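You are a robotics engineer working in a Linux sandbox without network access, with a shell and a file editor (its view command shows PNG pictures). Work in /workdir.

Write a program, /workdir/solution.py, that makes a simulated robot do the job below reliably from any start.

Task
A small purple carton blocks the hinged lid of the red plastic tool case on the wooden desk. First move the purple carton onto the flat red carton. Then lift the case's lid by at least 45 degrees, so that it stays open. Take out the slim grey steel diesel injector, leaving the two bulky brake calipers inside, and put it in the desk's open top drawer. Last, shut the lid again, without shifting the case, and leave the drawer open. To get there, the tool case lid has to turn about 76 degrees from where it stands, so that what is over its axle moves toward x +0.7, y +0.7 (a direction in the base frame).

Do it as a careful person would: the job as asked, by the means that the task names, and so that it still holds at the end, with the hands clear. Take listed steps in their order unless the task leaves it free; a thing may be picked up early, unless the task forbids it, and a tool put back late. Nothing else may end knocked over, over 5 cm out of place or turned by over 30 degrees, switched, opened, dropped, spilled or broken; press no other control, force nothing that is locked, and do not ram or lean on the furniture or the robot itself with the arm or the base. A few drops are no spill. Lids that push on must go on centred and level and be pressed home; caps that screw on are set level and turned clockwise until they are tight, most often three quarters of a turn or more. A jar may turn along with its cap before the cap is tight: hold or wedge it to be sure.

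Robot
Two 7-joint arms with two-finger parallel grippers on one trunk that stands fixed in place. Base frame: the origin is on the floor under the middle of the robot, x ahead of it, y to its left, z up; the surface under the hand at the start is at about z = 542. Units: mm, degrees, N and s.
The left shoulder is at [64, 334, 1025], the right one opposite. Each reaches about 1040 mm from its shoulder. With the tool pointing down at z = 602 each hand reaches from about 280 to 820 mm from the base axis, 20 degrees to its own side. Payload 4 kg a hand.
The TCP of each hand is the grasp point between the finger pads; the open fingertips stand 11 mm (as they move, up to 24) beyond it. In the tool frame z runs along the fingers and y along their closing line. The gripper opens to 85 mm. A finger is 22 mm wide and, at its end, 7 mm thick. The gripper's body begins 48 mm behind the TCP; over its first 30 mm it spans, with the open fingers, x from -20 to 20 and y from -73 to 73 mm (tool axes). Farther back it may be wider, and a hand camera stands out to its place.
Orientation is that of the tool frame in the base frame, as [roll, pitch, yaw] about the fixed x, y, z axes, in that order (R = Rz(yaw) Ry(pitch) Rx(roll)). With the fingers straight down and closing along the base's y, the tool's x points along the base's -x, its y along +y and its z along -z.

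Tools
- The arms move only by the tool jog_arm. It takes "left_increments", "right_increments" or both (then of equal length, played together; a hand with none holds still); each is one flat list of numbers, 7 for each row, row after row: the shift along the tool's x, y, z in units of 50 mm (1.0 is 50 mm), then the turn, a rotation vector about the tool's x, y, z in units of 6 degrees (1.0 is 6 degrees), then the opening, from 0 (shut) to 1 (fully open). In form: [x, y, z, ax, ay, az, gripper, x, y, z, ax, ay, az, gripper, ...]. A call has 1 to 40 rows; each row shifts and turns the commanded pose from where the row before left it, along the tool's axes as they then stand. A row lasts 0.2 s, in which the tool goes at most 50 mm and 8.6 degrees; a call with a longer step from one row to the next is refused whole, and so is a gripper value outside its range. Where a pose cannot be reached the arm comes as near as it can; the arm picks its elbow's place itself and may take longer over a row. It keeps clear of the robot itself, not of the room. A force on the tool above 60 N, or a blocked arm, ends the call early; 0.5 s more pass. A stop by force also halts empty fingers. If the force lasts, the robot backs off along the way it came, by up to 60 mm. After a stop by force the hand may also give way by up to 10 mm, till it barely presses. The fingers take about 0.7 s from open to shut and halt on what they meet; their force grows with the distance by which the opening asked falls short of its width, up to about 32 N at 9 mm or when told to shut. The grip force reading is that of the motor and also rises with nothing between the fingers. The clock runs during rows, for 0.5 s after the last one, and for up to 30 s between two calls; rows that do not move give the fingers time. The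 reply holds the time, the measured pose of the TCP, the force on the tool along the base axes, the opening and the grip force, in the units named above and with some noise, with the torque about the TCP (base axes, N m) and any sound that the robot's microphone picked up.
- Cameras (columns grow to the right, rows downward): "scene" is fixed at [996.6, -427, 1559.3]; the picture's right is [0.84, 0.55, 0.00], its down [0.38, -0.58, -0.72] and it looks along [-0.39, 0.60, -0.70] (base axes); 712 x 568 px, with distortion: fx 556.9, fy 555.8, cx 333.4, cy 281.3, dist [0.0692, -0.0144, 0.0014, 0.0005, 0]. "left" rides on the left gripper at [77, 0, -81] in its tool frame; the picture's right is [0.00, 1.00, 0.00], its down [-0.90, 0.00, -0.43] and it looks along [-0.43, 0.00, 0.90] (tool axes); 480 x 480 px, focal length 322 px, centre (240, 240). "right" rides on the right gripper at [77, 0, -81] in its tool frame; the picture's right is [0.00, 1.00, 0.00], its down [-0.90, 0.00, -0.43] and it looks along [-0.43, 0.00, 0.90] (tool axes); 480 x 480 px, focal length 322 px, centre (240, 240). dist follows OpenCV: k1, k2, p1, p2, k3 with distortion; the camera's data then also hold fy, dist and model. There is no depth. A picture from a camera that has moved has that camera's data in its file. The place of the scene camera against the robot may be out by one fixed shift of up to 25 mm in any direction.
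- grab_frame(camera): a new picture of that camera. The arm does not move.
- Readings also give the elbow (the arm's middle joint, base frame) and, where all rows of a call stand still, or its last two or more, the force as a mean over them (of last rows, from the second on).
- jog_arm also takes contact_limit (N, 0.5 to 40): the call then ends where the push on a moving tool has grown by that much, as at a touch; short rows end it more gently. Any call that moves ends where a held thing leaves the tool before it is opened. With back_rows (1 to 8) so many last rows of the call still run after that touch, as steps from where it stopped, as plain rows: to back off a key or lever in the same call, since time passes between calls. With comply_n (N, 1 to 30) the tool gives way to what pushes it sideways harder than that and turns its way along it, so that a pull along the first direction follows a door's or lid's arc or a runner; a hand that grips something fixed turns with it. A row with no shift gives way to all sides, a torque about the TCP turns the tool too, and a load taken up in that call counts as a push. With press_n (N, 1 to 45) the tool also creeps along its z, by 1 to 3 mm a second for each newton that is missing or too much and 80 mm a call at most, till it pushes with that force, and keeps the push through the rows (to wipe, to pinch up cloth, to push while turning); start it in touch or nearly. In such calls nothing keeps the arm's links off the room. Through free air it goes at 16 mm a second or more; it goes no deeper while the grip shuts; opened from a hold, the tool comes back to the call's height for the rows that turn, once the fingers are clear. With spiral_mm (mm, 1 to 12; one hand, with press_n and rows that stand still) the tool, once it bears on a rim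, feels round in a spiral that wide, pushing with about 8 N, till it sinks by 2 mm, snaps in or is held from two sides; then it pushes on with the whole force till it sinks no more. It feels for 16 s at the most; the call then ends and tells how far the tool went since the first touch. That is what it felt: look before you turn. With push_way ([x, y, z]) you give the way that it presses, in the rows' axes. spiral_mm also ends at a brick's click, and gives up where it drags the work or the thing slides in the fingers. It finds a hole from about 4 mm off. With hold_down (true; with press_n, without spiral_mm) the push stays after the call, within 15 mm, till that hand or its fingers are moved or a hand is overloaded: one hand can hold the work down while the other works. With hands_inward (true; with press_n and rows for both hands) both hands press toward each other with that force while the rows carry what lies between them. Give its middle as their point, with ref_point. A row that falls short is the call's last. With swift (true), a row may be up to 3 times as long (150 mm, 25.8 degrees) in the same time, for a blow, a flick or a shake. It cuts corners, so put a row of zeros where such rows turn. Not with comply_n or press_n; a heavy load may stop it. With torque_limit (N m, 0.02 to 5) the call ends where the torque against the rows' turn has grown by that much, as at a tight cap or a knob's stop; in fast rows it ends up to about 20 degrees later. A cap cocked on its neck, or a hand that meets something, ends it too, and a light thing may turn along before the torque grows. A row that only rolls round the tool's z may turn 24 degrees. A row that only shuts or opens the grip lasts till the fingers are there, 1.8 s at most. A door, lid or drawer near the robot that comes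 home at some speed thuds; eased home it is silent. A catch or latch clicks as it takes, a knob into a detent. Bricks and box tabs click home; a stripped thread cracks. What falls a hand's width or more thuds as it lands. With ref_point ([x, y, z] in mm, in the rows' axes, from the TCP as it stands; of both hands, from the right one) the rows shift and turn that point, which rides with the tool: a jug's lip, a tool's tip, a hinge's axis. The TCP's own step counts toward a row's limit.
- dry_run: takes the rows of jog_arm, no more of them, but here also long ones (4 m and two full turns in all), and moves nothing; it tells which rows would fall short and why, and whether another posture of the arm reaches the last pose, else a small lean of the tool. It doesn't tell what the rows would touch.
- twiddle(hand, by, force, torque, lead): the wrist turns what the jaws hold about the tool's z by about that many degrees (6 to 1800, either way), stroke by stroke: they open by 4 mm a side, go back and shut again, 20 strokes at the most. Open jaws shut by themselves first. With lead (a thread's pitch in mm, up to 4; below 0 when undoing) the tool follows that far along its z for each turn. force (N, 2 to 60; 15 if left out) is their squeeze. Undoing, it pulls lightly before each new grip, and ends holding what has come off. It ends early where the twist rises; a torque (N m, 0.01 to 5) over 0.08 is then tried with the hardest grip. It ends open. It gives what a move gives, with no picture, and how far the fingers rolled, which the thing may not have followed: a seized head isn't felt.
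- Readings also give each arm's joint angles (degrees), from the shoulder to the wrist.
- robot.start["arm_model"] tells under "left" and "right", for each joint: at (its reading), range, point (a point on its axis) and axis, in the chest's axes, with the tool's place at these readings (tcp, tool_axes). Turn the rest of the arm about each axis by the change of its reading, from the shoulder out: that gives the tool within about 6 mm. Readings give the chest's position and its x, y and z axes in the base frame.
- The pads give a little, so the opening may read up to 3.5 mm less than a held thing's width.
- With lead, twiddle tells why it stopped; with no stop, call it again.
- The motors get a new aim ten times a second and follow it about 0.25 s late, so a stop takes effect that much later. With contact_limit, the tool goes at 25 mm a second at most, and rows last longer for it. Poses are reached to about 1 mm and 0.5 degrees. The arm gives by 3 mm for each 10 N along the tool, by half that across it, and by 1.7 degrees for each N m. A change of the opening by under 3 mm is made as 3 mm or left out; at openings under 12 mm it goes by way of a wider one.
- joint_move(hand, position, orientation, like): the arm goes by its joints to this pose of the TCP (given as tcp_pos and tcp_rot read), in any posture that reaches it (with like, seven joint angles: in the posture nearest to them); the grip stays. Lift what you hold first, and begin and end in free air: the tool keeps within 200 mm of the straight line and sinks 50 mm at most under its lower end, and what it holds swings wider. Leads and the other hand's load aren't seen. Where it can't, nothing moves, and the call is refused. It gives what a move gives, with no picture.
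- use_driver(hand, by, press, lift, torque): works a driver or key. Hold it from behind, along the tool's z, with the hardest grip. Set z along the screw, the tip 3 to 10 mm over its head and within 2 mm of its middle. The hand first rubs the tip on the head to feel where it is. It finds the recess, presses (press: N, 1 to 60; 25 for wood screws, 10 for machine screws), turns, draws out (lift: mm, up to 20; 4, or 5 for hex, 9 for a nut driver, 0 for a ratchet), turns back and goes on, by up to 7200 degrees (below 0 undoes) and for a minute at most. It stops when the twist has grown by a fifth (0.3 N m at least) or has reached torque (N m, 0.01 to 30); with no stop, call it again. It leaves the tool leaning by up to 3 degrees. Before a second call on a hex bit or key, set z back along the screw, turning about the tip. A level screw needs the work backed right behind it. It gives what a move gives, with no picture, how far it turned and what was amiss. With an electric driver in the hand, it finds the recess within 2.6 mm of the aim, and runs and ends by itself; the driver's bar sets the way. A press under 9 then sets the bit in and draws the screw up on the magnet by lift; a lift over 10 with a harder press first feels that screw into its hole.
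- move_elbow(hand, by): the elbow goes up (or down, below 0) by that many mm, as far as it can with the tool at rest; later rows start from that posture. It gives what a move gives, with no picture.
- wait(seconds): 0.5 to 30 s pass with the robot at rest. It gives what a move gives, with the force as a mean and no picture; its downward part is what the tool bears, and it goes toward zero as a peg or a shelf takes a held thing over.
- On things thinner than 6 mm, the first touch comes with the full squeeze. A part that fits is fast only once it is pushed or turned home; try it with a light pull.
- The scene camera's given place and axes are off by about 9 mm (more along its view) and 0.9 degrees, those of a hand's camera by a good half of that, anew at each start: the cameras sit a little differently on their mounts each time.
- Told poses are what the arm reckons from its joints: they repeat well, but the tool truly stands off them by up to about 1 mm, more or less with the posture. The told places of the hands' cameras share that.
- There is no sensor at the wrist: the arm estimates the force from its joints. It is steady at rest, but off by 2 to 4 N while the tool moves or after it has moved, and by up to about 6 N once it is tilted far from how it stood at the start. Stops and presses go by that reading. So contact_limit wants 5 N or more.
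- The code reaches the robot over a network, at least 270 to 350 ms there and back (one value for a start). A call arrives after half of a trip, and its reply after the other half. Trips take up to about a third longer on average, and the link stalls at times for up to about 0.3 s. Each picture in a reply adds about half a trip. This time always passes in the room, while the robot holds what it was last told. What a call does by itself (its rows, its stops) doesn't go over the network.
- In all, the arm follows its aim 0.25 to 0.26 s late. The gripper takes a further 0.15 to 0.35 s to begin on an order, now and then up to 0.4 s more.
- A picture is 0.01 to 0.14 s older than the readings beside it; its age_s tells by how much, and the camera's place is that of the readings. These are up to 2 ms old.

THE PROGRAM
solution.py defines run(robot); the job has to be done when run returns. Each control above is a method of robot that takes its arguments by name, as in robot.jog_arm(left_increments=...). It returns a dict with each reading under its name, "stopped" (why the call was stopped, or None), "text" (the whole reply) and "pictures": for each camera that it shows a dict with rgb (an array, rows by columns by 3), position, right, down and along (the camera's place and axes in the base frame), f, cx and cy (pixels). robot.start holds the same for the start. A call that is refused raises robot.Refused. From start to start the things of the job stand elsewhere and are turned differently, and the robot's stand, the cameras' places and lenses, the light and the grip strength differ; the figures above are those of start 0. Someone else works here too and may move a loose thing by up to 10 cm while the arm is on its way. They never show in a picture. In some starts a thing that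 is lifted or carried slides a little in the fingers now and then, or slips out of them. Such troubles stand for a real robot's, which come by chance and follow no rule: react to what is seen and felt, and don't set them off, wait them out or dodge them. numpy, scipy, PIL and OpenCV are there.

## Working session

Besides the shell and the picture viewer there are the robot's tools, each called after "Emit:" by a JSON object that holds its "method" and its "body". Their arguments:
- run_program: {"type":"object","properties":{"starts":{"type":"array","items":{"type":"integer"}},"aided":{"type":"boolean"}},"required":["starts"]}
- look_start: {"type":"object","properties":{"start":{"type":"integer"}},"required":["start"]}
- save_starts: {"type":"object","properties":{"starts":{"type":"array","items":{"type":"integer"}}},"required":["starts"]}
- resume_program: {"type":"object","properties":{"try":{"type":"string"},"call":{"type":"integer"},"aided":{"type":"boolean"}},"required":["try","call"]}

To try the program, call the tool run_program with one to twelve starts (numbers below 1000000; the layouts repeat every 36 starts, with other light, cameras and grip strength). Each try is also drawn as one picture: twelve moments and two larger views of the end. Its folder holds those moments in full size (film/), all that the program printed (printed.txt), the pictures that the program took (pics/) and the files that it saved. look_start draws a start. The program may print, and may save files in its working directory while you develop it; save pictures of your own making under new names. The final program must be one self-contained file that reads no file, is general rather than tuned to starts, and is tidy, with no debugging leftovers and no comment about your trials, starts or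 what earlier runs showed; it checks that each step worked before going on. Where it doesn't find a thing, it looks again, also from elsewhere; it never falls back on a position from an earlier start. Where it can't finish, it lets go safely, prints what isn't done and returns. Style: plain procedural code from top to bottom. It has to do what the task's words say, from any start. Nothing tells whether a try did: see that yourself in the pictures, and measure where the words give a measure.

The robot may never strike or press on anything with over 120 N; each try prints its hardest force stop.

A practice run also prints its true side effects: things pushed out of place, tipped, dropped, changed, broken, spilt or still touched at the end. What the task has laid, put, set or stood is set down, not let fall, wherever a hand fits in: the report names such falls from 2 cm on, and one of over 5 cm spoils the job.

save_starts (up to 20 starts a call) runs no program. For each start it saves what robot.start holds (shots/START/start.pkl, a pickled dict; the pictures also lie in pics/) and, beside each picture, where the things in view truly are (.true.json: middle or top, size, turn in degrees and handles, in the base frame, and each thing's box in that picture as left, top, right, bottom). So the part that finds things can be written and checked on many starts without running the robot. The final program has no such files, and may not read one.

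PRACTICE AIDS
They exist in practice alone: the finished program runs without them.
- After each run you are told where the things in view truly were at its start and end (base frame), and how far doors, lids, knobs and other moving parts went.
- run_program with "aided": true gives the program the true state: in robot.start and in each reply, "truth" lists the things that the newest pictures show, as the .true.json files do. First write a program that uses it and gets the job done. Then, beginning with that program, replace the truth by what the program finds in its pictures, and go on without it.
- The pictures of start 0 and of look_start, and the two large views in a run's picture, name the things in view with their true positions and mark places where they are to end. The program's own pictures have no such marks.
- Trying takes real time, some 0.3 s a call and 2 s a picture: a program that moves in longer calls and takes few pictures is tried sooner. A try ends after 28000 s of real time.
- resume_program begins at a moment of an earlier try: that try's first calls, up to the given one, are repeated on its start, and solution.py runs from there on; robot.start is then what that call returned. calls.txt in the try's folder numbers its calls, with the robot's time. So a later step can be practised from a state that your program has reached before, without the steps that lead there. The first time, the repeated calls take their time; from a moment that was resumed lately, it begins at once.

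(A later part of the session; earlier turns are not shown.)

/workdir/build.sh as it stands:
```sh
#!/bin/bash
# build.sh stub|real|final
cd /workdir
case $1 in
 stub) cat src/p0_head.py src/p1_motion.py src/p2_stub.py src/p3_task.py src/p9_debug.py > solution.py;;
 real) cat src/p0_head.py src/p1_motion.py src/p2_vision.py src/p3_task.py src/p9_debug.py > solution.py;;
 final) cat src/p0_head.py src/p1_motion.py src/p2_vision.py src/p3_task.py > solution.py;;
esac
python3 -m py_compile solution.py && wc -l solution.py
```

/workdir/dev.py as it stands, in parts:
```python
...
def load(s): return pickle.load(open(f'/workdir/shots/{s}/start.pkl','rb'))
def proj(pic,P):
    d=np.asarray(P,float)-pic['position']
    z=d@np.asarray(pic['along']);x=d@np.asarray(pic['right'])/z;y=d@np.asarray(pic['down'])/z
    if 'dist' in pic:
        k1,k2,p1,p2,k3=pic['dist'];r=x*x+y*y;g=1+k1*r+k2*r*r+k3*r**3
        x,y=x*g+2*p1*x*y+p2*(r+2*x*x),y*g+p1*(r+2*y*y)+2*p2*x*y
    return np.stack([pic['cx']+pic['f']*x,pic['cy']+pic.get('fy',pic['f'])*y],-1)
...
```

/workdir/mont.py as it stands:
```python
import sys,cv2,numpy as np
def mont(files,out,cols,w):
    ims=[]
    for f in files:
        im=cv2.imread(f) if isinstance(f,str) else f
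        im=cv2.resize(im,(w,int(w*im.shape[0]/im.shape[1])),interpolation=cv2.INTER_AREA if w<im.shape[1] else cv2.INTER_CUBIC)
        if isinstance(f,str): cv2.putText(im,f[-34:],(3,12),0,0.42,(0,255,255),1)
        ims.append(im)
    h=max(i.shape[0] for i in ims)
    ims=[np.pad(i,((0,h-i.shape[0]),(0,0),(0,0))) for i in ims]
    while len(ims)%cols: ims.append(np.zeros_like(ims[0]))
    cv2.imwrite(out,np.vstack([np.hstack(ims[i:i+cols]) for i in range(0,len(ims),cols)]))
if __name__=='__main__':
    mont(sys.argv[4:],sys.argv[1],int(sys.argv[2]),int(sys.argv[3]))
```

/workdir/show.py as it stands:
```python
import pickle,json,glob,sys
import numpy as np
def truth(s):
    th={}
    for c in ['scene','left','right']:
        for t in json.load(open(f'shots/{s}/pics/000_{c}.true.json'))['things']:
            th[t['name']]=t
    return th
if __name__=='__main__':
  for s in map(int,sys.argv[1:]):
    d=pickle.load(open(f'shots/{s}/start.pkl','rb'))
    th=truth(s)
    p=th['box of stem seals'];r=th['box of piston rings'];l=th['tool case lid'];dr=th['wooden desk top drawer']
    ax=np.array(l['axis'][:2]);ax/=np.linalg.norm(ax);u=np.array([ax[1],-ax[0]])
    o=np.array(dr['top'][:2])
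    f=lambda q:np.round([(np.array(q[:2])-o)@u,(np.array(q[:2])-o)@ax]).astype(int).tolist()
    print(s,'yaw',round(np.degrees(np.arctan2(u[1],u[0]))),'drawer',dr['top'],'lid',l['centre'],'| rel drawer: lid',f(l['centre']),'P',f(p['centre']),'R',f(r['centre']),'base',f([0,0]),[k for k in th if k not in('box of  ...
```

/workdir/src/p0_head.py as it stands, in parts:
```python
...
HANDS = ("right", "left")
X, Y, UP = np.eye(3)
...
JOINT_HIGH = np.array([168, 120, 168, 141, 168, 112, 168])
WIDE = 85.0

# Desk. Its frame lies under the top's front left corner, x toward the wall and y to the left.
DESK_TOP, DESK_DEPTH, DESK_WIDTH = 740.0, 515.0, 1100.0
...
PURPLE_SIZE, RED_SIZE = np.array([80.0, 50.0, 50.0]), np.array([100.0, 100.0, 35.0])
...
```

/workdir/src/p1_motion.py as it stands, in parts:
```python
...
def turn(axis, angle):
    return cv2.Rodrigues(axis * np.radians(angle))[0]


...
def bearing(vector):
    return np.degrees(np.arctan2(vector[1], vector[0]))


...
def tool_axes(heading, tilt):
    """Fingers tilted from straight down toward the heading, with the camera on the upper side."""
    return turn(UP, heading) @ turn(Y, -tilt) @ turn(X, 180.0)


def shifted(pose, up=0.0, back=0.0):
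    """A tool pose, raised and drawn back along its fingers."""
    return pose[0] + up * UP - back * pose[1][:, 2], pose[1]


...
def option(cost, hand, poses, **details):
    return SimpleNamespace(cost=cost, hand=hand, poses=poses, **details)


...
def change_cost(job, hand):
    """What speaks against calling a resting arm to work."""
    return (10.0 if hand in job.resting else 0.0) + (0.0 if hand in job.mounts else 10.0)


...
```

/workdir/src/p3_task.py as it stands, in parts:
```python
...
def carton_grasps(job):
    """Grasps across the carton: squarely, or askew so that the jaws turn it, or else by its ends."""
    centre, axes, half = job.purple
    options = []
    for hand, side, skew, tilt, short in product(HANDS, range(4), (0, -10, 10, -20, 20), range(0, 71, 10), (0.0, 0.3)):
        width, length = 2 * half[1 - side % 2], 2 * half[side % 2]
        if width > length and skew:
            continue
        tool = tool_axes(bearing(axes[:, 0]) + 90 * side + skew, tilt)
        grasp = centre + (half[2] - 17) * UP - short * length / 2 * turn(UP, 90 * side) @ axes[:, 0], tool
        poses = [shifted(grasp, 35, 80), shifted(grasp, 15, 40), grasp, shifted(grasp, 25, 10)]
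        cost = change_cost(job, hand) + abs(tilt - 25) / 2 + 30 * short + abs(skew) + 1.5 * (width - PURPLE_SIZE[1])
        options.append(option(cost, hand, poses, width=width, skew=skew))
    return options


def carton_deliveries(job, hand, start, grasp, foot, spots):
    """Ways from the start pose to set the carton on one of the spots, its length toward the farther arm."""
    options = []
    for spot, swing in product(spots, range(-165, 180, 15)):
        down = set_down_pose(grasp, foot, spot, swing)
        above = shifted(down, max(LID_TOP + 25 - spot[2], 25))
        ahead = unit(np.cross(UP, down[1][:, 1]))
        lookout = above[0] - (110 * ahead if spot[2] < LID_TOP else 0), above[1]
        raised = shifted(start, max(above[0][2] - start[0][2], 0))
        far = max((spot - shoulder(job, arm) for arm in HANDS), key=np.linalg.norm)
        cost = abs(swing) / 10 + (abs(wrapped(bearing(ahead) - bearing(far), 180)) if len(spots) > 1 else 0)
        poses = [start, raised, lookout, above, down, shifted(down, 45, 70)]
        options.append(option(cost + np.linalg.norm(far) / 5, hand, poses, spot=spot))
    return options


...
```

```bash
cd /workdir && cat >> dev.py <<'E'
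import glob
def runlog(name):
    st,pics=pickle.load(open(glob.glob(f'/workdir/runs/{name}/log.pkl')[0],'rb'))
    for p in pics: p['rgb']=cv2.imdecode(p['png'],1)
    return st,pics
E
cat > rp.py <<'E'
"""rp.py run cols width n n n ... -> /tmp/m.png"""
import sys,cv2
from dev import *
st,pics=runlog(sys.argv[1]);sel=sys.argv[4:]
ims=[]
for p in pics:
    if not sel or str(p['n']) in sel or any(not s.isdigit() and s in p['tag'] for s in sel):
        im=p['rgb'][...,::-1].copy();cv2.putText(im,'%d %s'%(p['n'],p['tag'][:50]),(3,12),0,.45,(0,255,255));ims.append(im)
mont(ims,'/tmp/m.png',int(sys.argv[2]),int(sys.argv[3]))
E
python3 rp.py 009_start0 3 480 4 6 10 12 16 18
```

```text
(no output)
```

View /tmp/m.png

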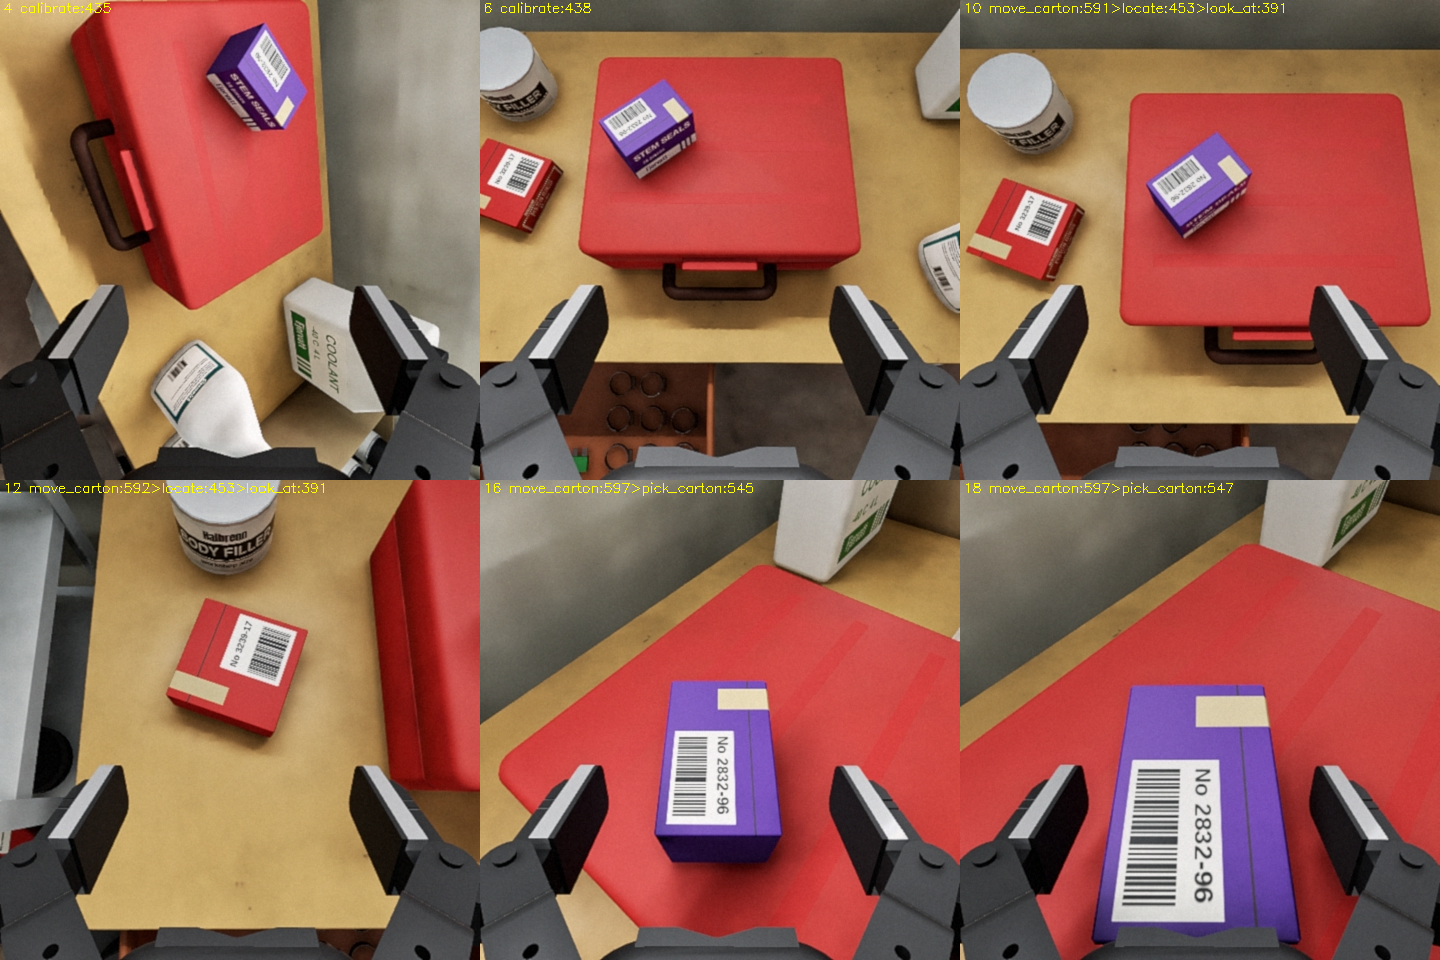

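```bash
cd /workdir && export OMP_NUM_THREADS=1 && python3 - <<'E'
s=open('src/p3_task.py').read()
old=s[s.index('    for hand, side, skew, tilt, short'):s.index('def carton_deliveries')]
new='''    for hand, side, skew, tilt in product(HANDS, range(4), (0, -10, 10, -20, 20), range(10, 71, 10)):
        width, length = 2 * half[1 - side % 2], 2 * half[side % 2]
        if width > length and skew:
            continue
        heading = bearing(axes[:, 0]) + 90 * side
        inside = min((JAW_DEPTH - 13 * np.cos(np.radians(tilt))) / np.sin(np.radians(tilt)), length / 2)
        grasp = centre + turn(UP, heading) @ (inside - length / 2, 0, half[2] - 13), tool_axes(heading + skew, tilt)
        poses = [shifted(grasp, 35, 80), shifted(grasp, 15, 35), grasp, shifted(grasp, 25, 10)]
        cost = change_cost(job, hand) + abs(tilt - 20) / 2 + abs(skew) + 1.5 * (width - PURPLE_SIZE[1])
        options.append(option(cost, hand, poses, width=width, skew=skew))
    return options


'''
s=s.replace(old,new)
open('src/p3_task.py','w').write(s)
s=open('src/p0_head.py').read()
s=s.replace("WIDE = 85.0\n","WIDE = 85.0\nJAW_DEPTH = 25.0  # What reaches farther behind the TCP is caught by the fingers' links.\n")
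open('src/p0_head.py','w').write(s)
E
./build.sh stub
```

```text
845 solution.py
```

Emit:
{"method": "run_program", "body": {"starts": [0,5], "aided": true}}

```text
start 0: the program ran to its end; ended at 297 s after 110 calls; force stops 0; side effects: none; picture: runs/010_start0/film.png
truly, at the start (base frame, mm): box of stem seals middle [807.0, 132.0, 864.0], turned 173.0 degrees; box of piston rings middle [644.0, 273.0, 757.0], turned 25.0 degrees; tool case lid middle [855.0, 77.0, 830.0], turned to -0.0 degrees (shut 0.0, open 105.0); wooden desk top drawer top [531.0, 45.0, 542.0], turned -45.0 degrees; can of copper grease middle [240.0, 549.0, 1249.0], turned -44.0 degrees; brake caliper middle [356.0, 454.0, 957.0], turned -45.0 degrees; brake caliper middle [249.0, 560.0, 957.0], turned -44.0 degrees
truly, at the end (base frame, mm): box of stem seals middle [644.0, 273.0, 800.0], turned -172.0 degrees; box of piston rings middle [644.0, 273.0, 757.0], turned 25.0 degrees; tool case lid middle [855.0, 77.0, 830.0], turned to -0.0 degrees (shut 0.0, open 105.0); diesel injector middle [476.0, 123.0, 555.0], turned 86.0 degrees; wooden desk top drawer top [531.0, 45.0, 542.0], turned -45.0 degrees; can of copper grease middle [240.0, 549.0, 1249.0], turned -44.0 degrees
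truly, parts that move: tool case lid turns from 0 (shut) to 105 (open) degrees: -0 at the start, -0 to 77.5 on the way, -0 at the end; wooden desk top drawer slides from 0 (shut) to 332 (open) mm: 260 at the start, 260 to 260 on the way, 260 at the end; wooden desk bottom drawer slides from 0 (shut) to 332 (open) mm: 0 at the start, 0 to 0 on the way, 0 at the end; second spray bottle trigger turns from 0 (shut) to 20 (open) degrees: -0 at the start, -0 to -0 on the way, -0 at the end

start 5: the program ran to its end; ended at 321 s after 123 calls; force stops 0; side effects: none; picture: runs/010_start5/film.png
truly, at the start (base frame, mm): box of stem seals middle [843.0, 117.0, 864.0], turned 123.0 degrees; box of piston rings middle [625.0, 215.0, 757.0], turned 130.0 degrees; tool case lid middle [886.0, 108.0, 830.0], turned to -0.0 degrees (shut 0.0, open 105.0); wooden desk top drawer top [531.0, 45.0, 542.0], turned -45.0 degrees; can of copper grease middle [240.0, 549.0, 1249.0], turned -44.0 degrees; brake caliper middle [356.0, 454.0, 957.0], turned -45.0 degrees; can of copper grease middle [176.0, 612.0, 1249.0], turned -43.0 degrees
truly, at the end (base frame, mm): box of stem seals middle [624.0, 219.0, 800.0], turned -167.0 degrees; box of piston rings middle [625.0, 215.0, 757.0], turned 130.0 degrees; tool case lid middle [886.0, 108.0, 830.0], turned to -0.0 degrees (shut 0.0, open 105.0); diesel injector middle [456.0, 61.0, 582.0], turned 29.0 degrees; wooden desk top drawer top [531.0, 45.0, 542.0], turned -45.0 degrees; can of copper grease middle [240.0, 549.0, 1249.0], turned -44.0 degrees; can of copper grease middle [176.0, 612.0, 1249.0], turned -43.0 degrees
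truly, parts that move: tool case lid turns from 0 (shut) to 105 (open) degrees: -0 at the start, -0 to 77.4 on the way, -0 at the end; second spray bottle trigger turns from 0 (shut) to 20 (open) degrees: -0 at the start, -0 to -0 on the way, -0 at the end; spray bottle trigger turns from 0 (shut) to 20 (open) degrees: -0 at the start, -0 to -0 on the way, -0 at the end; wooden desk top drawer slides from 0 (shut) to 332 (open) mm: 260 at the start, 260 to 260 on the way, 260 at the end; wooden desk bottom drawer slides from 0 (shut) to 332 (open) mm: 0 at the start, 0 to 0 on the way, 0 at the end
```

```bash
cd /workdir && sed -n '19,120p' runs/010_start0/printed.txt | sed 's/>begin:[0-9]*//; s/move_carton:[0-9]*>//' | grep -v " joi " | cut -c1-230; python3 rp.py 010_start0 4 440 place_carton move_inj
```

```text
19 t44 jog r pick_carton:550>set_grip:338 [789 134 876] F [-1.3 -0.3 -0.7] o 49.0 10.4 err 1.0 dq 0.1 
20 t45 jog r pick_carton:552 [780 136 905] F [-0.7  0.2 -2.1] o 49.0 11.0 err 1.2 dq 0.4 
21 t48 jog r place_carton:569 [517 255 902] F [-0.8 -0.2 -1.1] o 49.0 11.0 err 1.5 dq 0.6 
22 pic right place_carton:573
23 t51 jog r place_carton:577 [625 270 900] F [-0.2  0.6 -1.6] o 49.0 11.4 err 1.2 dq 0.7 
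24 pic right place_carton:578
25 t54 jog r place_carton:579 [626 271 827] F [-1.1  0.9 -1.6] o 49.0 10.7 err 0.8 dq 1.1 
26 t58 jog r place_carton:580>feel:332 [626 271 811] F [-0.2 -0.1  0.1] o 49.0 10.7 err 10.0 dq 1.2 STOP stopped in row 15 (right hand): the force on the tool changed by as much as was asked; the commanded pose now lies on the row
27 pic right place_carton:581
28 t60 jog r place_carton:583>set_grip:338 [625 270 812] F [-0.1 -0.2 -1.7] o 85.1 0.1 err 1.2 dq 0.2 
29 t62 jog r place_carton:584 [565 262 892] F [ 0.6  0.  -1.3] o 85.1 0.2 err 0.8 dq 0.5 
32 pic right locate:454>look_at:392
34 pic right locate:454>look_at:392
36 t79 jog r open_lid:646 [762 -24 856] F [-0.2  0.6 -0.6] o 85.1 0.0 err 1.4 dq 0.7 
37 pic right open_lid:647
38 t83 jog r open_lid:648>feel:332 [774 -14 854] F [-0.1  0.8 -0.2] o 85.1 0.3 err 0.9 dq 1.2 
39 t87 jog r open_lid:649 [776 -11 883] F [-0.2  0.  -2. ] o 85.1 0.4 err 1.2 dq 1.0 
40 t89 jog r open_lid:652 [792   4 960] F [-0.3  0.8 -2.2] o 85.1 0.0 err 0.5 dq 1.1 
41 t91 jog r open_lid:652 [ 824   37 1025] F [ 1.   0.5 -0.6] o 85.1 0.3 err 0.2 dq 0.6 
42 t93 jog r open_lid:652 [ 868   81 1074] F [-1.  -0.9  0. ] o 85.1 0.2 err 0.4 dq 0.8 
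43 t95 jog r open_lid:652 [ 922  133 1100] F [ 0.   0.9 -0.9] o 85.1 0.0 err 0.9 dq 0.4 
44 t97 jog r open_lid:654 [ 858   96 1125] F [ 0.1  1.6 -0.8] o 85.1 0.0 err 1.3 dq 0.3 
47 pic right open_lid:655>measure_lid:463>look_at:392
49 pic right move_injector:744>look_at:392
52 pic right move_injector:746>look_at:392
55 pic right move_injector:746>look_at:392
58 t140 jog r move_injector:758>set_grip:338 [756  32 898] F [ 0.7  0.3 -0.5] o 55.1 0.1 err 0.4 dq 0.0 
59 pic right move_injector:759
60 t142 jog r move_injector:760 [768  40 843] F [ 0.5 -0.6 -0.2] o 55.1 0.0 err 0.6 dq 0.4 
61 pic right move_injector:761
62 t146 jog r move_injector:762 [786  51 792] F [0.2 0.7 0.4] o 55.1 0.1 err 0.9 dq 0.4 
63 pic right move_injector:762
64 t148 jog r move_injector:765>set_grip:338 [787  50 793] F [0.1 0.3 0.4] o 27.7 31.2 err 1.1 dq 0.3 
65 t150 jog r move_injector:766 [785  50 859] F [ 0.6 -1.2 -1.5] o 16.0 31.7 err 8.4 dq 1.1 STOP stopped in row 5 (right hand): the held thing left the tool; the commanded pose is now the measured one
66 pic right move_injector:767
67 t156 jog r move_injector:768 [440  62 725] F [ 0.2  0.8 -0.6] o 0.0 25.7 err 120.7 dq 15.8 STOP stopped in row 22 (right hand): the held thing left the tool; the commanded pose is now the measured one heard: thud
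68 pic right move_injector:769
69 t165 jog r move_injector:770>feel:332 [447  62 664] F [-0.3  0.  -1.1] o 0.0 25.9 err 1.6 dq 0.4 
70 t174 jog r move_injector:770>feel:332 [454  62 604] F [-0.4 -0.3  0.4] o 0.0 26.5 err 1.8 dq 0.5 
71 t179 jog r move_injector:770>feel:332 [458  62 577] F [-0.9 -0.8 -0.4] o 0.0 25.9 err 0.9 dq 0.2 
72 t181 jog r move_injector:771>set_grip:338 [457  62 577] F [-1.  -0.7 -0.5] o 49.8 0.0 err 0.2 dq 0.1 
73 t185 jog r move_injector:772 [435  61 867] F [-0.1  0.3 -0.9] o 49.8 0.1 err 0.5 dq 0.9 
75 t191 jog r move_injector:774>look_at:391>set_grip:338 [355  52 829] F [ 0.  -0.9 -1. ] o 85.1 0.1 err 0.1 dq 0.1 
76 pic right move_injector:774>look_at:392
78 pic right move_injector:774>look_at:392
83 pic right shut_lid:708>measure_lid:463>look_at:392
87 t225 jog r shut_lid:711>lower_lid:674 [ 909  120 1110] F [-0.4  1.5 -0.6] o 85.1 0.1 err 0.9 dq 1.3 
88 t229 jog r shut_lid:711>lower_lid:675 [ 925  139 1093] F [-1.   0.2  4. ] o 85.9 0.1 err 4.0 dq 0.8 
89 t231 jog r shut_lid:711>lower_lid:679 [ 875   88 1065] F [-2.   1.   3.1] o 85.5 0.1 err 2.0 dq 2.8 
90 t234 jog r shut_lid:711>lower_lid:679 [ 828   40 1028] F [-0.5  0.6 -0.2] o 85.1 0.2 err 1.8 dq 0.9 
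91 t236 jog r shut_lid:711>lower_lid:679 [794   7 967] F [-0.5  0.9 -0.2] o 85.1 0.0 err 0.4 dq 0.7 
92 t238 jog r shut_lid:711>lower_lid:679 [776 -12 891] F [-0.6  0.9 -0.5] o 85.1 0.0 err 0.8 dq 0.8 
93 t242 jog r shut_lid:711>lower_lid:680 [774 -13 854] F [-0.1  1.1 -0.1] o 85.1 0.0 err 0.7 dq 0.5 
94 t244 jog r shut_lid:711>lower_lid:681 [745 -33 914] F [-1.1  1.2  0. ] o 85.1 0.1 err 1.1 dq 0.7 
97 pic right shut_lid:711>lower_lid:682>measure_lid:463>look_at:392
100 t266 jog r shut_lid:712>press_lid:696>set_grip:338 [784   5 942] F [1.2 0.1 0.2] o 0.0 23.7 err 0.5 dq 0.1 
101 t268 jog r shut_lid:712>press_lid:697 [790  12 890] F [-0.6  1.1  0.4] o 0.0 24.5 err 0.6 dq 0.5 
102 t274 jog r shut_lid:712>press_lid:699>feel:332 [791  13 865] F [-0.3 -1.1  1.1] o 0.0 21.9 err 10.8 dq 1.3 STOP stopped in row 24 (right hand): the force on the tool changed by as much as was asked; the commanded pose now lies
103 t276 jog r shut_lid:712>press_lid:703 [783   7 942] F [ 1.5  1.5 -0.8] o 0.0 23.9 err 1.3 dq 0.7 
106 t285 jog r measure_lid:463>look_at:391>set_grip:338 [ 546   61 1116] F [ 0.4  0.6 -2.3] o 85.1 0.0 err 0.4 dq 0.1 
107 pic right measure_lid:463>look_at:392
cpu 2
                                                                                                                                                                                                                                      
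```

View /tmp/m.png

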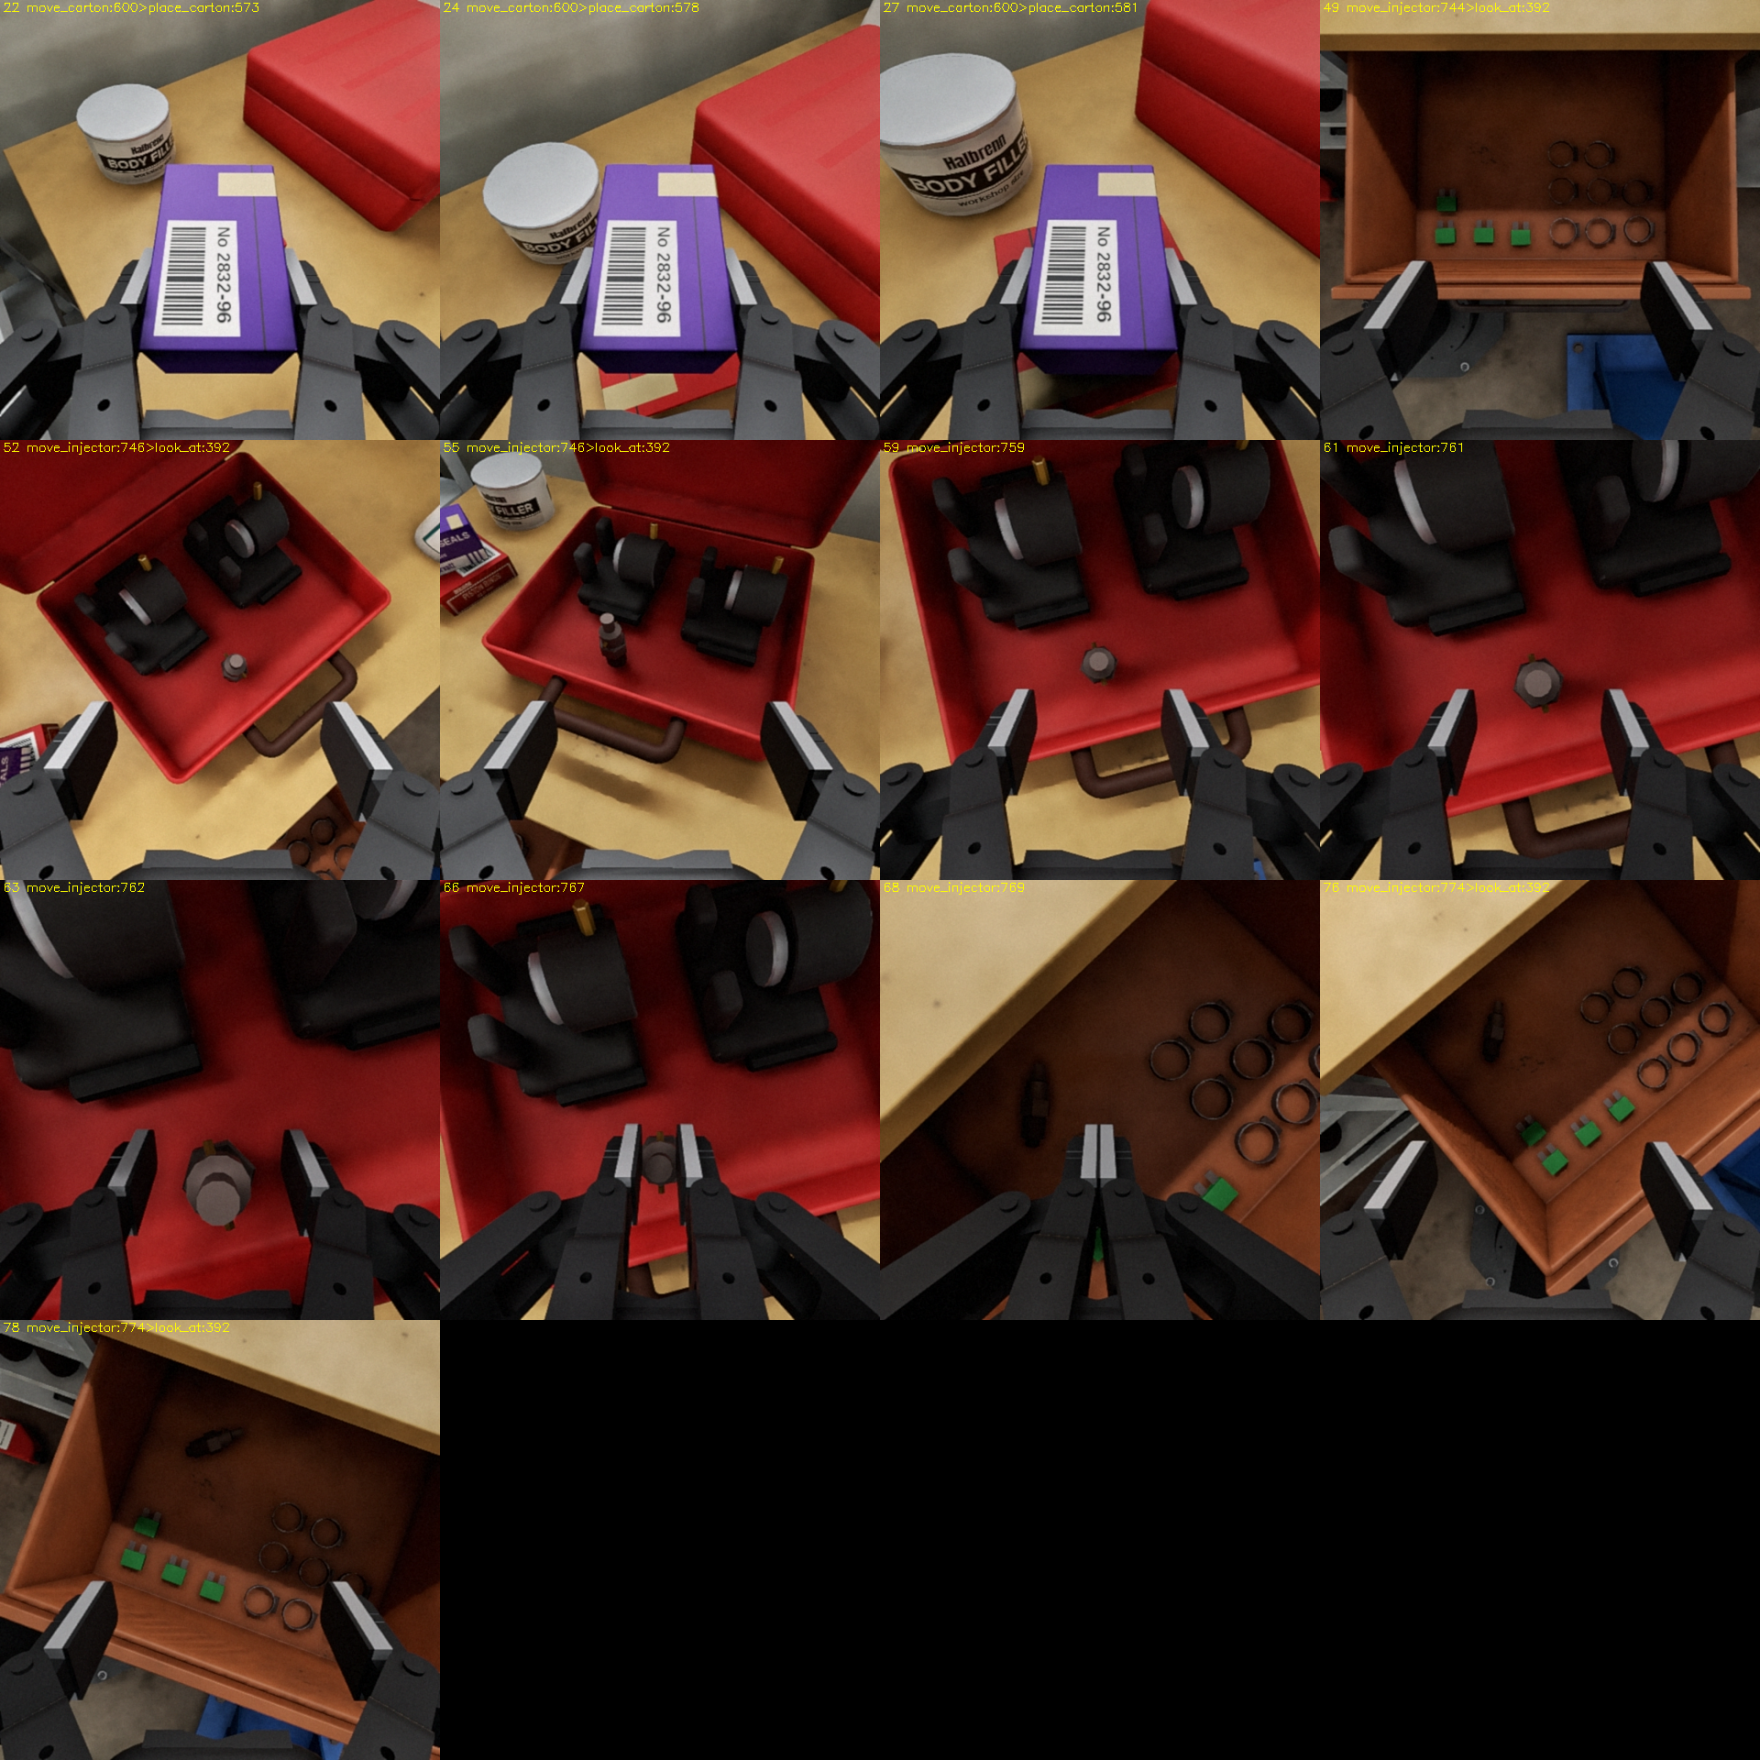

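```bash
cd /workdir && python3 - <<'E'
from dev import *
ims=[]
for r in ['010_start0','010_start5']:
  st,pics=runlog(r)
  for p in pics:
    for t in p['truth']:
        if t['name']=='diesel injector':
            print(r,p['n'],p['tag'][:20],p['now'][p['hand']+'_tcp_pos'],{k:v for k,v in t.items() if k not in('name',)})
            c=proj(p,t['centre']);d=np.linalg.norm(np.array(t['centre'])-p['position']);h=int(55*322/d)
            im=cv2.getRectSubPix(p['rgb'][...,::-1].copy(),(2*h,2*h),tuple(map(float,c)));im=(255*(im/255)**.6).astype(np.uint8);ims.append(im)
mont(ims,'/tmp/m.png',6,300)
E
sed -n '19,130p' runs/010_start5/printed.txt | sed 's/>begin:[0-9]*//; s/move_carton:[0-9]*>//' | grep -E "set_grip|STOP|lower_lid|open_lid|dq [0-9][0-9]|dq [3-9]" | cut -c1-200
```

```text
010_start0 47 open_lid:655>measure [545.1, 61.2, 1115.9] {'centre': [786.0, 50.0, 785.0], 'size': [29.0, 25.0, 80.0], 'yaw': 45.0, 'tilt': 0, 'foot_top_z': [745.0, 825.0]}
010_start0 52 move_injector:746>lo [724.5, 60.3, 977.8] {'centre': [786.0, 50.0, 785.0], 'size': [29.0, 25.0, 80.0], 'yaw': 45.0, 'tilt': 0, 'foot_top_z': [745.0, 825.0]}
010_start0 55 move_injector:746>lo [770.9, -97.0, 924.7] {'centre': [786.0, 50.0, 785.0], 'size': [29.0, 25.0, 80.0], 'yaw': 45.0, 'tilt': 0, 'foot_top_z': [745.0, 825.0]}
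010_start0 59 move_injector:759 [756.1, 32.3, 898.5] {'centre': [786.0, 50.0, 785.0], 'size': [29.0, 25.0, 80.0], 'yaw': 45.0, 'tilt': 0, 'foot_top_z': [745.0, 825.0]}
010_start0 61 move_injector:761 [768.3, 39.6, 842.8] {'centre': [786.0, 50.0, 785.0], 'size': [29.0, 25.0, 80.0], 'yaw': 45.0, 'tilt': 0, 'foot_top_z': [745.0, 825.0]}
010_start0 63 move_injector:762 [786.2, 50.6, 792.4] {'centre': [786.0, 50.0, 785.0], 'size': [29.0, 25.0, 80.0], 'yaw': 45.0, 'tilt': 0, 'foot_top_z': [745.0, 825.0]}
010_start0 66 move_injector:767 [785.3, 49.5, 858.6] {'centre': [787.0, 48.0, 801.0], 'size': [29.0, 25.0, 80.0], 'yaw': 32.0, 'tilt': 2, 'foot_top_z': [760.0, 842.0]}
010_start0 68 move_injector:769 [439.9, 61.8, 724.7] {'centre': [476.0, 123.0, 555.0], 'size': [29.0, 25.0, 80.0], 'yaw': 86.0, 'tilt': 90, 'foot_top_z': [536.0, 573.0]}
010_start0 76 move_injector:774>lo [355.4, 52.4, 829.2] {'centre': [476.0, 123.0, 555.0], 'size': [29.0, 25.0, 80.0], 'yaw': 86.0, 'tilt': 90, 'foot_top_z': [536.0, 573.0]}
010_start0 78 move_injector:774>lo [412.8, -30.1, 829.9] {'centre': [476.0, 123.0, 555.0], 'size': [29.0, 25.0, 80.0], 'yaw': 86.0, 'tilt': 90, 'foot_top_z': [536.0, 573.0]}
010_start5 58 open_lid:655>measure [576.4, 91.7, 1115.8] {'centre': [817.0, 81.0, 785.0], 'size': [29.0, 25.0, 80.0], 'yaw': 45.0, 'tilt': 0, 'foot_top_z': [745.0, 825.0]}
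010_start5 63 move_injector:746>lo [755.8, 91.0, 979.1] {'centre': [817.0, 81.0, 785.0], 'size': [29.0, 25.0, 80.0], 'yaw': 45.0, 'tilt': 0, 'foot_top_z': [745.0, 825.0]}
010_start5 68 move_injector:746>lo [802.0, -65.6, 923.4] {'centre': [817.0, 81.0, 785.0], 'size': [29.0, 25.0, 80.0], 'yaw': 45.0, 'tilt': 0, 'foot_top_z': [745.0, 825.0]}
010_start5 71 move_injector:759 [785.1, 49.2, 891.2] {'centre': [817.0, 81.0, 785.0], 'size': [29.0, 25.0, 80.0], 'yaw': 45.0, 'tilt': 0, 'foot_top_z': [745.0, 825.0]}
010_start5 73 move_injector:761 [798.5, 63.4, 839.0] {'centre': [817.0, 81.0, 785.0], 'size': [29.0, 25.0, 80.0], 'yaw': 45.0, 'tilt': 0, 'foot_top_z': [745.0, 825.0]}
010_start5 75 move_injector:762 [817.0, 80.9, 792.4] {'centre': [817.0, 81.0, 785.0], 'size': [29.0, 25.0, 80.0], 'yaw': 45.0, 'tilt': 0, 'foot_top_z': [745.0, 825.0]}
010_start5 78 move_injector:767 [816.9, 80.5, 866.4] {'centre': [818.0, 80.0, 858.0], 'size': [29.0, 25.0, 80.0], 'yaw': 44.0, 'tilt': 0, 'foot_top_z': [818.0, 898.0]}
010_start5 80 move_injector:769 [456.2, 61.2, 604.4] {'centre': [457.0, 61.0, 596.0], 'size': [29.0, 25.0, 80.0], 'yaw': 30.0, 'tilt': 0, 'foot_top_z': [556.0, 636.0]}
010_start5 87 move_injector:774>lo [355.4, 52.8, 829.3] {'centre': [456.0, 61.0, 582.0], 'size': [29.0, 25.0, 80.0], 'yaw': 29.0, 'tilt': 0, 'foot_top_z': [542.0, 622.0]}
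010_start5 89 move_injector:774>lo [412.8, -30.6, 830.0] {'centre': [456.0, 61.0, 582.0], 'size': [29.0, 25.0, 80.0], 'yaw': 29.0, 'tilt': 0, 'foot_top_z': [542.0, 622.0]}
010_start5 94 shut_lid:708>measure [576.4, 91.8, 1115.4] {'centre': [456.0, 61.0, 582.0], 'size': [29.0, 25.0, 80.0], 'yaw': 29.0, 'tilt': 0, 'foot_top_z': [542.0, 622.0]}
23 t63 joi l pick_carton:545 [799 169 972] F [-1.4 -1.7 -0.8] o 85.1 0.0 dq 4.4 
28 t70 jog l pick_carton:550>set_grip:338 [834 132 877] F [-0.5 -3.   0.6] o 49.6 11.3 err 0.8 dq 0.3 
32 t79 jog l place_carton:577 [610 213 900] F [ 0.3 -1.5 -1.2] o 49.6 11.4 err 2.2 dq 3.1 
34 t81 jog l place_carton:579 [608 214 827] F [-0.5 -1.4  0.5] o 49.6 12.2 err 1.2 dq 4.9 
35 t85 jog l place_carton:580>feel:332 [607 214 812] F [-0.9 -2.7  2.1] o 49.6 11.5 err 10.5 dq 1.9 STOP stopped in row 14 (left hand): the force on the tool changed by as much as was asked; the comma
37 t87 jog l place_carton:583>set_grip:338 [608 214 812] F [ 0.6 -2.2  0. ] o 85.1 0.1 err 0.2 dq 0.2 
45 t109 joi l open_lid:645 [771   6 912] F [-0.2 -2.5  1. ] o 85.1 0.1 dq 1.6 
46 t111 jog l open_lid:646 [790   8 856] F [-1.2 -2.4  0.1] o 85.1 0.0 err 0.9 dq 0.7 
47 pic left open_lid:647
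48 t114 jog l open_lid:648>feel:332 [801  19 855] F [-1.  -3.2 -0.9] o 85.1 0.0 err 0.6 dq 0.4 
49 t118 jog l open_lid:649 [803  20 883] F [-1.3 -2.8 -1.6] o 85.1 0.5 err 0.9 dq 0.6 
50 t120 jog l open_lid:652 [821  39 960] F [-1.1 -3.  -1.5] o 85.1 0.1 err 0.6 dq 3.0 
51 t123 jog l open_lid:652 [ 854   73 1025] F [-0.6 -2.6 -0.6] o 85.1 0.0 err 0.8 dq 1.1 
52 t125 jog l open_lid:652 [ 899  117 1075] F [ 0.3 -3.8 -0.9] o 85.1 1.0 err 1.0 dq 0.4 
53 t128 jog l open_lid:652 [ 953  170 1100] F [ 0.9 -1.1  0.4] o 85.1 0.0 err 0.9 dq 1.5 
54 t130 jog l open_lid:654 [ 887  146 1127] F [ 0.4 -2.5 -0.3] o 85.1 0.0 err 0.7 dq 1.1 
55 t134 joi l open_lid:655>measure_lid:463>look_at:391 [ 761  -56 1126] F [-0.9 -2.6 -0.9] o 85.1 0.0 dq 8.0 
56 t138 joi l open_lid:655>measure_lid:463>look_at:391 [ 680  -66 1189] F [-0.3 -2.6 -1.5] o 85.1 0.1 dq 2.4 
57 t142 joi l open_lid:655>measure_lid:463>look_at:391 [ 576   92 1116] F [-0.6 -2.  -0.1] o 85.1 0.1 dq 0.6 
58 pic left open_lid:655>measure_lid:463>look_at:392
70 t178 jog r move_injector:758>set_grip:338 [785  49 891] F [-1.3 -0.2  1.1] o 55.3 0.0 err 1.3 dq 1.0 
76 t186 jog r move_injector:765>set_grip:338 [817  81 794] F [-2.  -1.1  3.2] o 24.9 34.8 err 1.1 dq 0.1 
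81 t199 jog r move_injector:770>feel:332 [456  61 590] F [-2.  -2.1  2.4] o 24.9 33.8 err 10.4 dq 1.4 STOP stopped in row 13 (right hand): the force on the tool changed by as much as was asked; the co
82 t201 jog r move_injector:771>set_grip:338 [456  61 590] F [-1.7 -1.9  2.1] o 50.0 0.0 err 0.0 dq 0.0 
86 t216 jog r move_injector:774>look_at:391>set_grip:338 [355  53 829] F [-2.3 -1.1 -0.1] o 85.1 0.0 err 0.9 dq 0.2 
95 t239 joi r shut_lid:711>lower_lid:673>rest:361 [ 503  204 1343] F [-2.6 -0.9  2.1] o 85.1 0.0 dq 6.4 
96 t242 joi r shut_lid:711>lower_lid:673>rest:361 [ 366   91 1371] F [-3.6  2.   2.2] o 85.1 0.0 dq 3.4 
97 t246 joi r shut_lid:711>lower_lid:673>rest:361 [ 261 -211 1329] F [-1.1  0.4 -0.6] o 85.1 0.1 dq 1.4 
98 t249 joi l shut_lid:711>lower_lid:673 [ 472   72 1296] F [-0.6 -1.  -0.9] o 85.1 0.0 dq 6.4 
99 t252 joi l shut_lid:711>lower_lid:673 [ 885  152 1143] F [-0.4 -2.4 -1. ] o 85.1 0.1 dq 0.9 
100 t254 jog l shut_lid:711>lower_lid:674 [ 940  159 1110] F [ 0.1 -1.5  0.5] o 85.1 0.1 err 1.0 dq 0.4 
101 t258 jog l shut_lid:711>lower_lid:675 [ 958  174 1092] F [-1.4 -2.9  2.8] o 86.1 0.0 err 3.4 dq 0.4 
102 t260 jog l shut_lid:711>lower_lid:679 [ 905  122 1066] F [-0.1 -5.1  2.3] o 86.1 0.0 err 2.2 dq 0.3 
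103 t263 jog l shut_lid:711>lower_lid:679 [ 858   77 1028] F [-0.2 -0.2 -0.7] o 85.1 0.1 err 2.7 dq 0.3 
104 t265 jog l shut_lid:711>lower_lid:679 [823  40 966] F [-0.8 -4.6 -1.4] o 85.1 0.1 err 1.1 dq 0.5 
105 t268 jog l shut_lid:711>lower_lid:679 [803  22 893] F [-0.9 -3.  -1.1] o 85.1 0.1 err 0.7 dq 0.4 
106 t271 jog l shut_lid:711>lower_lid:680 [802  19 856] F [-0.4 -2.6 -0.7] o 85.1 0.1 err 1.2 dq 0.6 
107 t274 jog l shut_lid:711>lower_lid:681 [771   6 913] F [ 0.6 -2.1 -0.5] o 85.1 0.1 err 0.4 dq 0.4 
108 t277 joi l shut_lid:711>lower_lid:682>measure_lid:463>look_at:391 [ 717  -15 1005] F [-0.4 -1.8 -0.6] o 85.1 0.0 dq 1.0 
109 t280 joi l shut_lid:711>lower_lid:682>measure_lid:463>look_at:391 [ 577   92 1116] F [ 1.2 -3.2 -0.4] o 85.1 0.1 dq 0.8 
110 pic left shut_lid:711>lower_lid:682>measure_lid:463>look_at:392
113 t290 jog l shut_lid:712>press_lid:696>set_grip:338 [811  45 942] F [-0.1 -0.7  0.3] o 0.0 27.1 err 0.2 dq 0.1 
115 t298 jog l shut_lid:712>press_lid:699>feel:332 [821  45 866] F [-0.6 -2.4  1.1] o 0.0 26.2 err 11.8 dq 0.9 STOP stopped in row 23 (left hand): the force on the tool changed by as much as was asked
117 t303 joi l measure_lid:463>look_at:391 [ 702 -164 1105] F [-0.9 -2.1 -1.2] o 0.0 26.8 dq 5.2 
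119 t309 jog l measure_lid:463>look_at:391>set_grip:338 [ 576   92 1116] F [ 0.6 -4.2 -0.5] o 85.1 0.0 err 0.5 dq 0.1 
```

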